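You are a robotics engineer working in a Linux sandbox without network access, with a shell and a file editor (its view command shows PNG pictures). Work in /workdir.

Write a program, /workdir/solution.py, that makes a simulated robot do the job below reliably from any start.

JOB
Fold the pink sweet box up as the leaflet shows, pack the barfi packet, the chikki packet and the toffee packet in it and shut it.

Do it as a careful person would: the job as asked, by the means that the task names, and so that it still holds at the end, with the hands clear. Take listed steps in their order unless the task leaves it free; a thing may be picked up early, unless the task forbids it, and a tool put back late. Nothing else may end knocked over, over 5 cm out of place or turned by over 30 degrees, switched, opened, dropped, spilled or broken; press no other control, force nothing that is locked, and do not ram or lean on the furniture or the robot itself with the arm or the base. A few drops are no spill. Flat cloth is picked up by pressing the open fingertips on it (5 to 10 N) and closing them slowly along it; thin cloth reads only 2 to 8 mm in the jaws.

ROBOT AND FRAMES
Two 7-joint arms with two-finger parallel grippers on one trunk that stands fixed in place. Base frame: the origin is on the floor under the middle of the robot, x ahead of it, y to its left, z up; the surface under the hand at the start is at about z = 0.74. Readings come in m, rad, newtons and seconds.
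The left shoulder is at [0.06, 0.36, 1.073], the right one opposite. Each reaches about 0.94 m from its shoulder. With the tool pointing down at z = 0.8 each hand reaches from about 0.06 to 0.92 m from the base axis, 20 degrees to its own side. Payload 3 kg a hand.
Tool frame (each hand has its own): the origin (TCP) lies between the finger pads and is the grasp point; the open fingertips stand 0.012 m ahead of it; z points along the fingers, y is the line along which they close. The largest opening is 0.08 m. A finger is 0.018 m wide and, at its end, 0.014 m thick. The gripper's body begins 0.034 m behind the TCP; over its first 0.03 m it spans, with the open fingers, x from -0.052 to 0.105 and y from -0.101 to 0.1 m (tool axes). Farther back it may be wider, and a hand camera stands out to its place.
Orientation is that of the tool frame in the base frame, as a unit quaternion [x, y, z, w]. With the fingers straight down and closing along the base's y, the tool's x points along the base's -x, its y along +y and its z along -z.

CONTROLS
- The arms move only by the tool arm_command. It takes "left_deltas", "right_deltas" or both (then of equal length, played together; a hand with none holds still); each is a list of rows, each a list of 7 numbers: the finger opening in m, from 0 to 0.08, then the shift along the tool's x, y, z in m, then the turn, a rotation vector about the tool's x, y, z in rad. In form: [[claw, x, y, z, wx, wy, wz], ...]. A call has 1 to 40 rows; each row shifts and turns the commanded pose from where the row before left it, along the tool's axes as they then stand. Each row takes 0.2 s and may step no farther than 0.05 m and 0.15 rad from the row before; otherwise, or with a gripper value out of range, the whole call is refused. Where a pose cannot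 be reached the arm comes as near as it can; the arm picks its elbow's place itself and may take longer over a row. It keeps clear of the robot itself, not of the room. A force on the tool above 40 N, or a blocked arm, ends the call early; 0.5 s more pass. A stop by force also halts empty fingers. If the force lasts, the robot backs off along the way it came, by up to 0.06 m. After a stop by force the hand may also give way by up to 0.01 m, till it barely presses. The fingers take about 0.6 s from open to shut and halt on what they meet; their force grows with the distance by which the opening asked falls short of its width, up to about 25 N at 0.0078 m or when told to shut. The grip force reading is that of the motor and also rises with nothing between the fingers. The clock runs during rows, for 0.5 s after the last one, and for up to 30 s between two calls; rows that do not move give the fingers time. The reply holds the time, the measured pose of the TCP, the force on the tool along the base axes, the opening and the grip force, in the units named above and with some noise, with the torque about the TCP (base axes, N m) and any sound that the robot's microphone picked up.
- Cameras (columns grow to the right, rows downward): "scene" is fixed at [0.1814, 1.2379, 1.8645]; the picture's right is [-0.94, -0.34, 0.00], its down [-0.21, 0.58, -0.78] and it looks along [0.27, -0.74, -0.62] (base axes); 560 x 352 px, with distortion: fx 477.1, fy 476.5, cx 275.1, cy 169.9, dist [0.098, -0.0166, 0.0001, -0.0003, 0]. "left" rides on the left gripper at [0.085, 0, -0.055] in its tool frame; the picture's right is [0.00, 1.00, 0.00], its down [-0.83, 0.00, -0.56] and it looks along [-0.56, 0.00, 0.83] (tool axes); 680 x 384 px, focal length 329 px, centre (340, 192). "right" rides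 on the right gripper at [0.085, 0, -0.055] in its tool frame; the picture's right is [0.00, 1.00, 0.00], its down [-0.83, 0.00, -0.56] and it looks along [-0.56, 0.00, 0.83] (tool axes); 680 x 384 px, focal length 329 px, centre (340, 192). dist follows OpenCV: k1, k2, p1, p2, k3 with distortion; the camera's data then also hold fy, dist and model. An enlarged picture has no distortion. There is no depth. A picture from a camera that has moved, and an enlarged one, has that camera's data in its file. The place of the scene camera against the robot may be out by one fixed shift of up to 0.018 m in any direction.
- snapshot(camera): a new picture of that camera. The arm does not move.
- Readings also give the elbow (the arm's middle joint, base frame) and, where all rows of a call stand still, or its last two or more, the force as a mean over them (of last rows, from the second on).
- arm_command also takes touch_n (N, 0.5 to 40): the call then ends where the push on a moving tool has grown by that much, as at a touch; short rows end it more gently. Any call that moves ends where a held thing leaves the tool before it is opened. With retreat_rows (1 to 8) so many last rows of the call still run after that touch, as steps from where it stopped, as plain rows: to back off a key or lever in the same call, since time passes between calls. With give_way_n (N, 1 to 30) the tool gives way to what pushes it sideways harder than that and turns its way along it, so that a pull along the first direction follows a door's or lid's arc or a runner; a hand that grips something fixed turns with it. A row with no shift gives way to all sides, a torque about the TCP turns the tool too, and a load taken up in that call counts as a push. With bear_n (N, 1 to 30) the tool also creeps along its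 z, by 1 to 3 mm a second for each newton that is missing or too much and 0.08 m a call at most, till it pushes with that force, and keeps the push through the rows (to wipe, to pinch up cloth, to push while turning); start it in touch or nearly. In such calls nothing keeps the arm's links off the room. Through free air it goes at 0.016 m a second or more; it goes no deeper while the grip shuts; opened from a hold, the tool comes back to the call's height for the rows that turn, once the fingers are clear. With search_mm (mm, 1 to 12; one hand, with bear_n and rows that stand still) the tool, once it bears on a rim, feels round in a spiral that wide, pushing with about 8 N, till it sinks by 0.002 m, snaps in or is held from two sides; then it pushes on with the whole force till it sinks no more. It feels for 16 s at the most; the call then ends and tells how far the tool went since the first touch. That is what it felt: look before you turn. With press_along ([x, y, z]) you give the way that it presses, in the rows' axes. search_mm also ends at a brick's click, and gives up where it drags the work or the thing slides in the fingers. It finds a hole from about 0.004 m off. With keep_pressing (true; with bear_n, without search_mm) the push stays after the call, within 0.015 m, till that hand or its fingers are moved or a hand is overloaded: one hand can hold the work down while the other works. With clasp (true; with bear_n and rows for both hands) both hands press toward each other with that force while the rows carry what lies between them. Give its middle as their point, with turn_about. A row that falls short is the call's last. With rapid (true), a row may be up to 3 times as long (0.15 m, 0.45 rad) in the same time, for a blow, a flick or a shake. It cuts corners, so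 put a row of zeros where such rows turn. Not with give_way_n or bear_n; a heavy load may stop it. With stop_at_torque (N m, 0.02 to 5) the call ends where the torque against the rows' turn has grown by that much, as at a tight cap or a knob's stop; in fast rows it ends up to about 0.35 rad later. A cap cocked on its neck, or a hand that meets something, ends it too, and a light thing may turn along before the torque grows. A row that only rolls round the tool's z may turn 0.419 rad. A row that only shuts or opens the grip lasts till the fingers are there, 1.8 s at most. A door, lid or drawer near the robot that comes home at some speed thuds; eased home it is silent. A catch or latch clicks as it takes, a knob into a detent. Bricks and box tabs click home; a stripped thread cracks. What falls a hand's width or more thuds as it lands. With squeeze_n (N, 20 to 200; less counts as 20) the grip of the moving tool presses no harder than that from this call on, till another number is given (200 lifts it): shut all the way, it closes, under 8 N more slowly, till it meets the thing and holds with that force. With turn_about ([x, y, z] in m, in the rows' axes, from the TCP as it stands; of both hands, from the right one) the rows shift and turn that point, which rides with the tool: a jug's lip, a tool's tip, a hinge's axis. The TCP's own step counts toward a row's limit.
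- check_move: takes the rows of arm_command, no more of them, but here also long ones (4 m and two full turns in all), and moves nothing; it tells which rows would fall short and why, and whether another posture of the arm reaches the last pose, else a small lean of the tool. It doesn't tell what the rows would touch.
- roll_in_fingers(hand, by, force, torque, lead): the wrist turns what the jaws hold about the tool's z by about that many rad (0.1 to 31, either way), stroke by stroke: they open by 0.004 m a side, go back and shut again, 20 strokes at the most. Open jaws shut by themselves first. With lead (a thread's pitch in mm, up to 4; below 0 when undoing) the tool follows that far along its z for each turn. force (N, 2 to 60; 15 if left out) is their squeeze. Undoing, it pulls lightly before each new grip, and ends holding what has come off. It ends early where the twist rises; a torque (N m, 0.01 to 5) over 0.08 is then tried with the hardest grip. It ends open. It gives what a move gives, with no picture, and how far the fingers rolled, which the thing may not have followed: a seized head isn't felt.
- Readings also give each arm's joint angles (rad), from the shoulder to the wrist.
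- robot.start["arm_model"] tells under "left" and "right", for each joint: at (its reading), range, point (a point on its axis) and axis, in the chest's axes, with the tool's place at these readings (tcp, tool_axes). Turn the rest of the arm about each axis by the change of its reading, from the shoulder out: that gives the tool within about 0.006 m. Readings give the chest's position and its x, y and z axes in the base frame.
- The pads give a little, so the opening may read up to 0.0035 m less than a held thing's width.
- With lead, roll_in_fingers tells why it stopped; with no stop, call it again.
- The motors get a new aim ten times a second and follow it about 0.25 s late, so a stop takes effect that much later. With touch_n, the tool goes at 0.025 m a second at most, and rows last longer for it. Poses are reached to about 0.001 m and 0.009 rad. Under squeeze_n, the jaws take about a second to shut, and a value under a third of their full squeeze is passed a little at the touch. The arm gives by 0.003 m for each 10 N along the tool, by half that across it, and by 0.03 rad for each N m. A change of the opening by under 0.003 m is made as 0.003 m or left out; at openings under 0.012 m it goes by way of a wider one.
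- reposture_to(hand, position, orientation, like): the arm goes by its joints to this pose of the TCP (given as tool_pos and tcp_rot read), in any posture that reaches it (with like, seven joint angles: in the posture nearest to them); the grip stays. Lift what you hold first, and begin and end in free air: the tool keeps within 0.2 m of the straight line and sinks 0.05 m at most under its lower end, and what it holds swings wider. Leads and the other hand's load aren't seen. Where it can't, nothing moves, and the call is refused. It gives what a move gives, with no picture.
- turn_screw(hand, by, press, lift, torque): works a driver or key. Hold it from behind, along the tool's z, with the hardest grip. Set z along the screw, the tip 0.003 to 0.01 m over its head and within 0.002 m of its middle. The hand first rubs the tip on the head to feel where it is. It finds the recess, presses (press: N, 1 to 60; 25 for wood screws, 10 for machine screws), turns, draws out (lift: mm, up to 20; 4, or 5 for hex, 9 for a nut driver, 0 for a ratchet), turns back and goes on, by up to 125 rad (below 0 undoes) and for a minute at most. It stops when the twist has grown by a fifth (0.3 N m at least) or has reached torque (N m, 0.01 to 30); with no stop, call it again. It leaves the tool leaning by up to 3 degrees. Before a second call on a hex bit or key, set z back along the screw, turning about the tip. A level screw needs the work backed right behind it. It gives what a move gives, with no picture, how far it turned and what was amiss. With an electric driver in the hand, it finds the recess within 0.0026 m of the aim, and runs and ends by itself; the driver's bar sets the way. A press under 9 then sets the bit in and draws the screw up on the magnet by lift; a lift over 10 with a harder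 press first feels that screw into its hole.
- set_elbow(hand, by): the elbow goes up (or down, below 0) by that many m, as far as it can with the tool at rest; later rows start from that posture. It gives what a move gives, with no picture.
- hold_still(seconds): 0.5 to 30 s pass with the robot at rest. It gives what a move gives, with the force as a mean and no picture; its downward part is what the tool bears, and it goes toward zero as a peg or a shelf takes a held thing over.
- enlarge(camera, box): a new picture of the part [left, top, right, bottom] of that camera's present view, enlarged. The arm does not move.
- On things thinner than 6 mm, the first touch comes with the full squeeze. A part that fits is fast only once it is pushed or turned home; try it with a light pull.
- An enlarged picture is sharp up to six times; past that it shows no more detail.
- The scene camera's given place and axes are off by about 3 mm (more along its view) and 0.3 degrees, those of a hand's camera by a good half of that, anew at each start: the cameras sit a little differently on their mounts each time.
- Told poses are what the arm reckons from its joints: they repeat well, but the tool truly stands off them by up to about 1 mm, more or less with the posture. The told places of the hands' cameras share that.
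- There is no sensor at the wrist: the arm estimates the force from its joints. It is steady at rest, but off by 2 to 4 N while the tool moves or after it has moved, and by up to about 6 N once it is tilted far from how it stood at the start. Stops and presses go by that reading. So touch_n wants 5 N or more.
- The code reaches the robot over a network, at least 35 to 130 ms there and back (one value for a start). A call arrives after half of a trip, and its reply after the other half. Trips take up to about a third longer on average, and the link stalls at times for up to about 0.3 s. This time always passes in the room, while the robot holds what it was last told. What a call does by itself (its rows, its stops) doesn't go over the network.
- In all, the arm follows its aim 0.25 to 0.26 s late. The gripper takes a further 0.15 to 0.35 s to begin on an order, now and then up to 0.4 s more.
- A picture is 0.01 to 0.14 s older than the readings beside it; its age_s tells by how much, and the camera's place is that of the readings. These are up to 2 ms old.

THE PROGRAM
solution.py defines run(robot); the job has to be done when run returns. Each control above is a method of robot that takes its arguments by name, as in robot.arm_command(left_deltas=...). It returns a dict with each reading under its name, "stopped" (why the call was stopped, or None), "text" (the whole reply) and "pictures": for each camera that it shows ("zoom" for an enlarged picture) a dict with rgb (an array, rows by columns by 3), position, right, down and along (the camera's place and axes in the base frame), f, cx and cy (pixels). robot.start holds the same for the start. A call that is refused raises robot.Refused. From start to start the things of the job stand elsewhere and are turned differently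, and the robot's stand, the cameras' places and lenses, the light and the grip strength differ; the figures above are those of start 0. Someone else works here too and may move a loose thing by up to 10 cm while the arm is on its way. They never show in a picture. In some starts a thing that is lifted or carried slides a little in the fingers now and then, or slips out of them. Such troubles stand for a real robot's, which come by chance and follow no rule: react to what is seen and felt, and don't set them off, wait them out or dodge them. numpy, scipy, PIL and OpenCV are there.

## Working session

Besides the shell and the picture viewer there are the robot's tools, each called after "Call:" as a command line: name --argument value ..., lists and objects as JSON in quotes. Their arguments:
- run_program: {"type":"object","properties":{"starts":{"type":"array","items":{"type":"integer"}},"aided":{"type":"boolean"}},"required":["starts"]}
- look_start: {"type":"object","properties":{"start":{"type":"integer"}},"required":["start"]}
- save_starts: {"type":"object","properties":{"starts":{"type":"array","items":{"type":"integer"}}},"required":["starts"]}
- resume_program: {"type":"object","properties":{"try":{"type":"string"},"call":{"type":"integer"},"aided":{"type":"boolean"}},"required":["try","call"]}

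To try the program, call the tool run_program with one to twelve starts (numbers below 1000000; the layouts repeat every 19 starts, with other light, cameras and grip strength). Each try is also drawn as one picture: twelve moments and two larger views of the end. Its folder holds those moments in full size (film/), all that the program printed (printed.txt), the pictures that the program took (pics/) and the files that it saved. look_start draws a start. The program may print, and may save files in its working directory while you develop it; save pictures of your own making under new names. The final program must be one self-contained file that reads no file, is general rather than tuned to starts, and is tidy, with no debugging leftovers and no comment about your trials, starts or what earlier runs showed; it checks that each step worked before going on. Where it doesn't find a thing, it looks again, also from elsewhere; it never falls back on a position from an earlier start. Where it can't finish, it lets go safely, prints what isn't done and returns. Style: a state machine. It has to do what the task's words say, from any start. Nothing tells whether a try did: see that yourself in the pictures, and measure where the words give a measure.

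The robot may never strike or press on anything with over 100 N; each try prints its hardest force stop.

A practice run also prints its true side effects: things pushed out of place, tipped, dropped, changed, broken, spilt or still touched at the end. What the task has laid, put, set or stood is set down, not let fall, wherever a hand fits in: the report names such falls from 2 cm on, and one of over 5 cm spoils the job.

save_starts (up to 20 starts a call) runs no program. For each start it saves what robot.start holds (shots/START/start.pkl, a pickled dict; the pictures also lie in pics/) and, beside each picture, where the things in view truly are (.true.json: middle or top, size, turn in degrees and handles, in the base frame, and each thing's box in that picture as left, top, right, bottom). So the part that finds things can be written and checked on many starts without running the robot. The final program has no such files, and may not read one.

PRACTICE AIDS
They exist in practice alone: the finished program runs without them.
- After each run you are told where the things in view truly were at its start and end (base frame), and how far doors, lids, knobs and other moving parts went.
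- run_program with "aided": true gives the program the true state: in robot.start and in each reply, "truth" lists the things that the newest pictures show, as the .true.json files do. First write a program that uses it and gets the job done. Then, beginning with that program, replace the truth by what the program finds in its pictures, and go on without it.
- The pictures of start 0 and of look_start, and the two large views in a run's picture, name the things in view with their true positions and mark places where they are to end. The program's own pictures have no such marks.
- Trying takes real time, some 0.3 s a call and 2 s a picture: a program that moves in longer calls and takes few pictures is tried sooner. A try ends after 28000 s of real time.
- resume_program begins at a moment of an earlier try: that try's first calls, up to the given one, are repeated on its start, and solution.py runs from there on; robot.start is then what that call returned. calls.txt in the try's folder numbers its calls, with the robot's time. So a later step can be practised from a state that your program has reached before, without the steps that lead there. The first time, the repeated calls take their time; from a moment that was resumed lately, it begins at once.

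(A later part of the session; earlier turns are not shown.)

```bash
cd /workdir && head -c 1500 runs/090_start324/calls.txt; echo; echo ....; sed -n 14,50p runs/090_start324/calls.txt | cut -c1-200; echo ==== 328; sed -n 14,50p runs/090_start328/calls.txt | cut -c1-200; cat src/z_dev.py | head -80; cat dev/mk.py
```

```text
1 1.3 s arm_command
2 2.9 s arm_command
3 2.9 s snapshot
4 7.8 s arm_command
5 9.0 s arm_command
6 9.1 s snapshot
7 12.3 s arm_command
8 12.3 s snapshot
9 14.5 s arm_command
10 17.7 s arm_command
11 17.7 s snapshot
12 20.9 s arm_command
13 21.0 s snapshot
14 23.1 s arm_command
15 24.2 s arm_command
16 24.2 s snapshot
17 27.4 s arm_command
18 28.6 s arm_command
19 30.0 s arm_command
20 31.0 s arm_command
21 31.7 s arm_command
22 32.5 s arm_command
23 32.6 s snapshot
24 35.5 s arm_command
25 37.0 s arm_command
26 37.7 s arm_command
27 38.9 s arm_command
28 40.9 s arm_command
29 42.2 s arm_command
30 43.0 s arm_command
31 44.5 s arm_command
32 46.9 s arm_command
33 48.6 s arm_command
34 51.0 s arm_command
35 52.6 s arm_command
36 54.7 s arm_command
37 56.2 s arm_command
38 57.0 s arm_command
39 57.1 s snapshot
40 60.0 s arm_command
41 61.4 s arm_command
42 62.8 s arm_command
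43 63.7 s arm_command
44 64.5 s arm_command
45 65.3 s arm_command
46 65.3 s snapshot
47 68.2 s arm_command
48 69.6 s arm_command
49 70.3 s arm_command
50 71.5 s arm_command
51 73.5 s arm_command
52 76.2 s arm_command
53 77.8 s arm_command
54 79.7 s arm_command
55 79.8 s snapshot
56 81.0 s arm_command
57 81.1 s snapshot
58 82.6 s arm_command
59 84.8 s arm_command
60 86.0 s arm_command
61 87.4 s arm_command
62 88.4 s arm_command
63 89.2 s arm_command
64 89.9 s arm_command
65 90.0 s snapshot
66 93.4 s arm_command
67 98.8 s arm_command
68 106.4 s hold_still
69 109.1 s arm_command
70 111.5 s arm_command
71 111.5 
....
14 23.1 s arm_command
15 24.2 s arm_command
16 24.2 s snapshot
17 27.4 s arm_command
18 28.6 s arm_command
19 30.0 s arm_command
20 31.0 s arm_command
21 31.7 s arm_command
22 32.5 s arm_command
23 32.6 s snapshot
24 35.5 s arm_command
25 37.0 s arm_command
26 37.7 s arm_command
27 38.9 s arm_command
28 40.9 s arm_command
29 42.2 s arm_command
30 43.0 s arm_command
31 44.5 s arm_command
32 46.9 s arm_command
33 48.6 s arm_command
34 51.0 s arm_command
35 52.6 s arm_command
36 54.7 s arm_command
37 56.2 s arm_command
38 57.0 s arm_command
39 57.1 s snapshot
40 60.0 s arm_command
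41 61.4 s arm_command
42 62.8 s arm_command
43 63.7 s arm_command
44 64.5 s arm_command
45 65.3 s arm_command
46 65.3 s snapshot
47 68.2 s arm_command
48 69.6 s arm_command
49 70.3 s arm_command
50 71.5 s arm_command
==== 328
14 21.2 s arm_command
15 22.3 s arm_command
16 22.3 s snapshot
17 25.6 s arm_command
18 27.0 s arm_command
19 28.3 s arm_command
20 29.1 s arm_command
21 29.8 s arm_command
22 29.9 s snapshot
23 33.3 s arm_command
24 34.7 s arm_command
25 35.4 s arm_command
26 36.6 s arm_command
27 38.6 s arm_command
28 39.7 s arm_command
29 40.4 s arm_command
30 42.0 s arm_command
31 44.4 s arm_command
32 46.4 s arm_command
33 48.8 s arm_command
34 50.5 s arm_command
35 51.4 s arm_command
36 52.2 s arm_command
37 52.9 s arm_command
38 53.0 s snapshot
39 56.3 s arm_command
40 57.6 s arm_command
41 59.0 s arm_command
42 59.7 s arm_command
43 60.5 s arm_command
44 60.5 s snapshot
45 64.1 s arm_command
46 65.5 s arm_command
47 66.2 s arm_command
48 67.4 s arm_command
49 69.3 s arm_command
50 72.1 s arm_command


# ---------------------------------------------------------------- dev hooks
import json, pickle, time, builtins
np.set_printoptions(suppress=True, precision=1, linewidth=200)
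LOG = open("log.txt", "w"); REC = []
def log(*a): builtins.print(*a, file=LOG); LOG.flush()
def print(*a): log("!!", *a); builtins.print(*a)
SH = {"front": "F", "back": "B", "lid": "L", "flap": "T"}; TN = {"front wall": "front", "back wall": "back", "lid": "lid", "tuck flap": "flap"}
for _n in NAME.values():
    for _p, _s in (("front ear", "fe"), ("back ear", "be"), ("outer wall", "o"), ("wall top", "t"), ("inner wall", "i"), ("wing", "w")):
        SH[f"{_n} {_p}"] = _n[0] + _s; TN[f"{_n} {_p}".replace("wing", "lid wing")] = f"{_n} {_p}"
RNG = np.random.default_rng()
Arms.torque = lambda self, side: self.reading(side, 'ft_torque') @ self.box.axes
G = dict(calls=0, truth=[], t=0, pics=0)
class Proxy:
    def __init__(s, r): s.r = r; s.start = r.start; s.Refused = r.Refused
    def __getattr__(s, k):
        def f(**kw):
            G["calls"] += 1
            r = getattr(s.r, k)(**kw); G["t"] = r.get("t", G["t"])
            if "truth" in r: G["truth"] = r["truth"]
            if FAULT and k == "arm_command" and not r["stopped"]:
                for s_, n_ in NAME.items():
                    d_ = kw.get(n_ + "_deltas")
                    if d_ and d_[-1][0] < 0.002 < G["job"].arms.opening[s_] / 1000 and r[n_ + "_gripper_width"] > 0.0015 and RNG.random() < FAULT:
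                        r = dict(r, stopped=f"stopped in row 1 ({n_} hand): FAKE #{G['calls']}")
            if k == "snapshot": G["data"] = r["pictures"][kw["camera"]]
            for ln in r["text"].split("\n"):
                if k not in ("snapshot", "set_elbow") and not ln.startswith(("t:", "left_", "right_", "chest", "left joints", "right joints", "stops so far", "hardest press", "truth")) and "as was asked" not in ln and "elbow" not in ln: log(f"   >> #{G['calls']}", ln[:200])
            if k in ("set_elbow", "reposture_to"): builtins.print(f"#{G['calls']} elbow {kw['hand']}", np.array(G["job"].arms.reply[kw["hand"] + "_elbow"]) * 1000, np.array(r[kw["hand"] + "_elbow"]) * 1000, r[kw["hand"] + "_joint angles"], file=MOV)
            if k == "arm_command":
                a = G["job"].arms; a.reply = r
                builtins.print(f"#{G['calls']} {G['t']:.1f}", *[f"{NAME[s_][0]}{a.where(s_)} F{a.force(s_)} g{a.width(s_):.1f}" + (f" M{100 * a.torque(s_)}" if a.where(s_)[1] < -240 and a.where(s_)[2] < 50 else "") for s_ in NAME if NAME[s_] + "_deltas" in kw], "touch" if r["stopped"] else "", " ".join(f"{SH[n]}={v:.1f}" for n, v in sorted(tang().items()) if abs(v) > 1.5), tpose(a.box), "|", *[f"{n_[0]}e{np.array(r[n_ + '_elbow']) * 1000} {np.round(np.degrees(r[n_ + '_joint angles']))}" for n_ in NAME.values()], file=MOV, flush=True)
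            return r
        return f
MOV = open("moves.txt", "w")
def tang(): return {TN[t["name"][15:]]: t["now"] for t in G["truth"] if "now" in t and t["name"][15:] in TN}
def tpose(box):
    T = {TN.get(t["name"][15:], t["name"][15:]): t for t in G["truth"] if t["name"].startswith("pink")}
    A = tang(); ref = Box((0, 0, 0), 0).folded(A); R, t = ref.frames(); names = list(PANELS); a = []; b = []
    for n, th in T.items():
        if n == "": a.append(0); b.append(complex(*th["centre"][:2]))
        elif n in PANELS and "pivot" in th:
            par = PANELS[n][0]; q = par
            while q != "floor" and q in A: q = PANELS[q][0]
            if q != "floor": continue
            p = vec(*PANELS[n][1], 0)
            if "ear" in n: p[0] = -90 if "front" in n else 90
            if "wing" in n: p[0] = 175.8
            w = R[names.index(par)] @ p + t[names.index(par)]; a.append(complex(*w[:2])); b.append(complex(*th["pivot"][:2]))
    if len(a) < 3: return "?"
    a = np.array(a); b = 1000 * np.array(b); r = ((b - b.mean()) * np.conj(a - a.mean())).sum(); r /= abs(r); o = b.mean() - r * a.mean()
    e = box.from_base((o.real, o.imag, 740))
    return f"true{e[:2]} {np.degrees(np.angle(r)) - box.yaw:.1f}"
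def wrap(cls, name, after):
    f = getattr(cls, name)
    def g(self, *a, **k):
        t0 = time.time(); r = f(self, *a, **k); after(self, r, time.time() - t0, *a, **k); return r
    setattr(cls, name, g)
def _pic(job, r, dt, side):
    r.call = G["calls"]; r.side = side
    REC.append(dict(call=G["calls"], side=side, hands=r.hands, mount=job.mounts[side], box=(job.arms.box.origin, job.arms.box.yaw, job.arms.box.angles), truth=G["truth"], cam={k: v for k, v in G["data"].items() if k != "rgb"}))
    pickle.dump(REC, open("rec.pkl", "wb"))
wrap(Job, "picture", _pic)
def _loc(card, r, dt, box, pic, creases=(), span=None, shapes=0, **k):
    b, share = r; A = tang()
    for x in REC:
        if x["call"] == pic.call: x.update(creases=creases, span=span, out=(b.origin, b.yaw, b.angles))
    pickle.dump(REC, open("rec.pkl", "wb"))
    log(f"  look#{pic.call}{NAME[pic.side][0]} {share:.2f} at {b.origin[:2]} {b.yaw:.1f} {tpose(b)}", " ".join(f"{SH[n]}={v:.0f}" + (f"/{A[n]:.0f}" if n in A and abs(A[n] - v) > 2.5 else "") for n, v in b.angles.items() if n in creases or (n in A and abs(A[n] - v) > 2.5) or (n in ("back", "lid") and abs(v) > 5)), f"{dt:.1f}s" if dt > 2.5 else "")
wrap(Card, "locate", _loc)
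wrap(Card, "calibrate", lambda c, r, dt, box, views: log("  calib z", round(r[0].origin[2], 1), tpose(r[0]), *[np.round(m, 2).tolist() for m in r[1].values()], [round(c.evidence(r[0], p)[1], 2) for _, p in views]))
def _fit(p, r, dt, pic, place):
    t = [t for t in G["truth"] if t["name"].startswith(p.name)]
    log(f"  fit#{pic.call} {p.name} {r[1]:.2f} {r[0]}", t and (r[0][:3] - 1000 * np.array(t[0]["centre"]) - (0, 0, 8), round((r[0][3] - t[0]["yaw"] + 90) % 180 - 90, 1), t[0]["tilt"]))
wrap(Packet, "fit", _fit)
_steps = Job.steps
def steps(job):
    global RESUME
"""mk.py [final] [stop=NAME] [resume=RUN:STEP]"""
import sys,glob
o=dict(a.split('=',1) if '=' in a else (a,1) for a in sys.argv[1:])
s=''.join(open(f).read() for f in sorted(glob.glob('/workdir/src/[a-y]_*.py')))
if 'final' not in o:
    R='None'
    if 'resume' in o:
        R=[]
        for spec in o['resume'].split(','):
            run,step=spec.split(':')
            R.append([l for l in open(f'/workdir/runs/{run}/states.txt') if step in eval(l,{'inf':1e9})['step']][0].strip().replace('inf','1e9')); print(run,'call',eval(R[-1])['calls'],eval(R[-1])['step'])
        R='['+','.join(R)+']'
    s+=f"\nRESUME = {R}\nSTOP = {o.get('stop')!r}\nFAULT = {o.get('fault',0)}\n"+open('/workdir/src/z_dev.py').read()
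if 'extra' in o: s+=open(o['extra']).read()
open('/workdir/solution.py','w').write(s); compile(s,'solution.py','exec')
```

View /workdir/runs/090_start328/film.png

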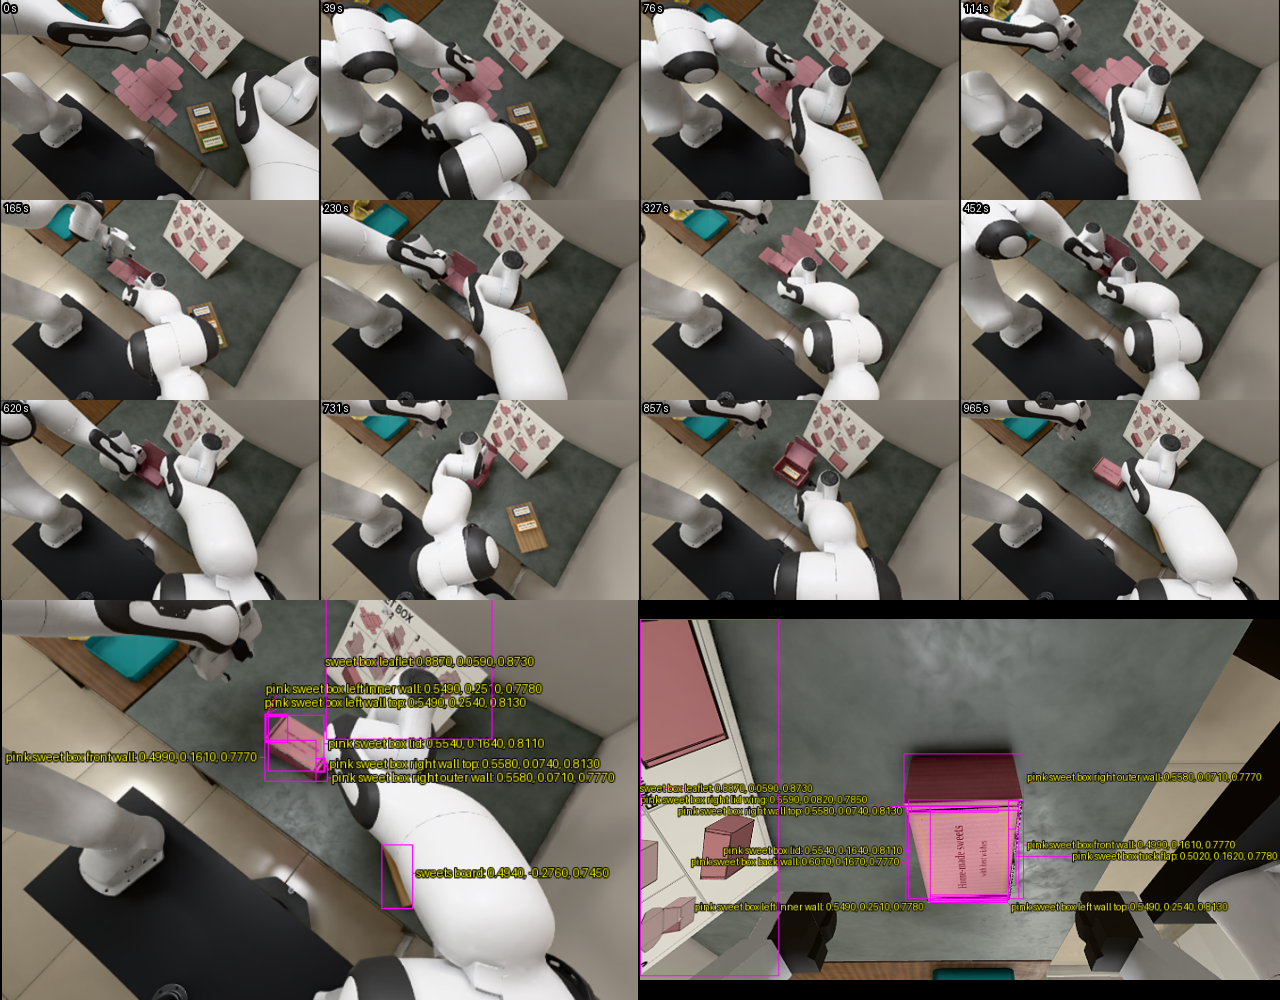

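```bash
cd /workdir && for s in $(seq 322 333); do cmp solution.py runs/090_start$s/solution.py || echo differs $s; done; echo checked; grep -n "open(\|truth\|pickle\|json" solution.py; python3 -m py_compile solution.py && echo compiles
```

```text
checked
compiles
```

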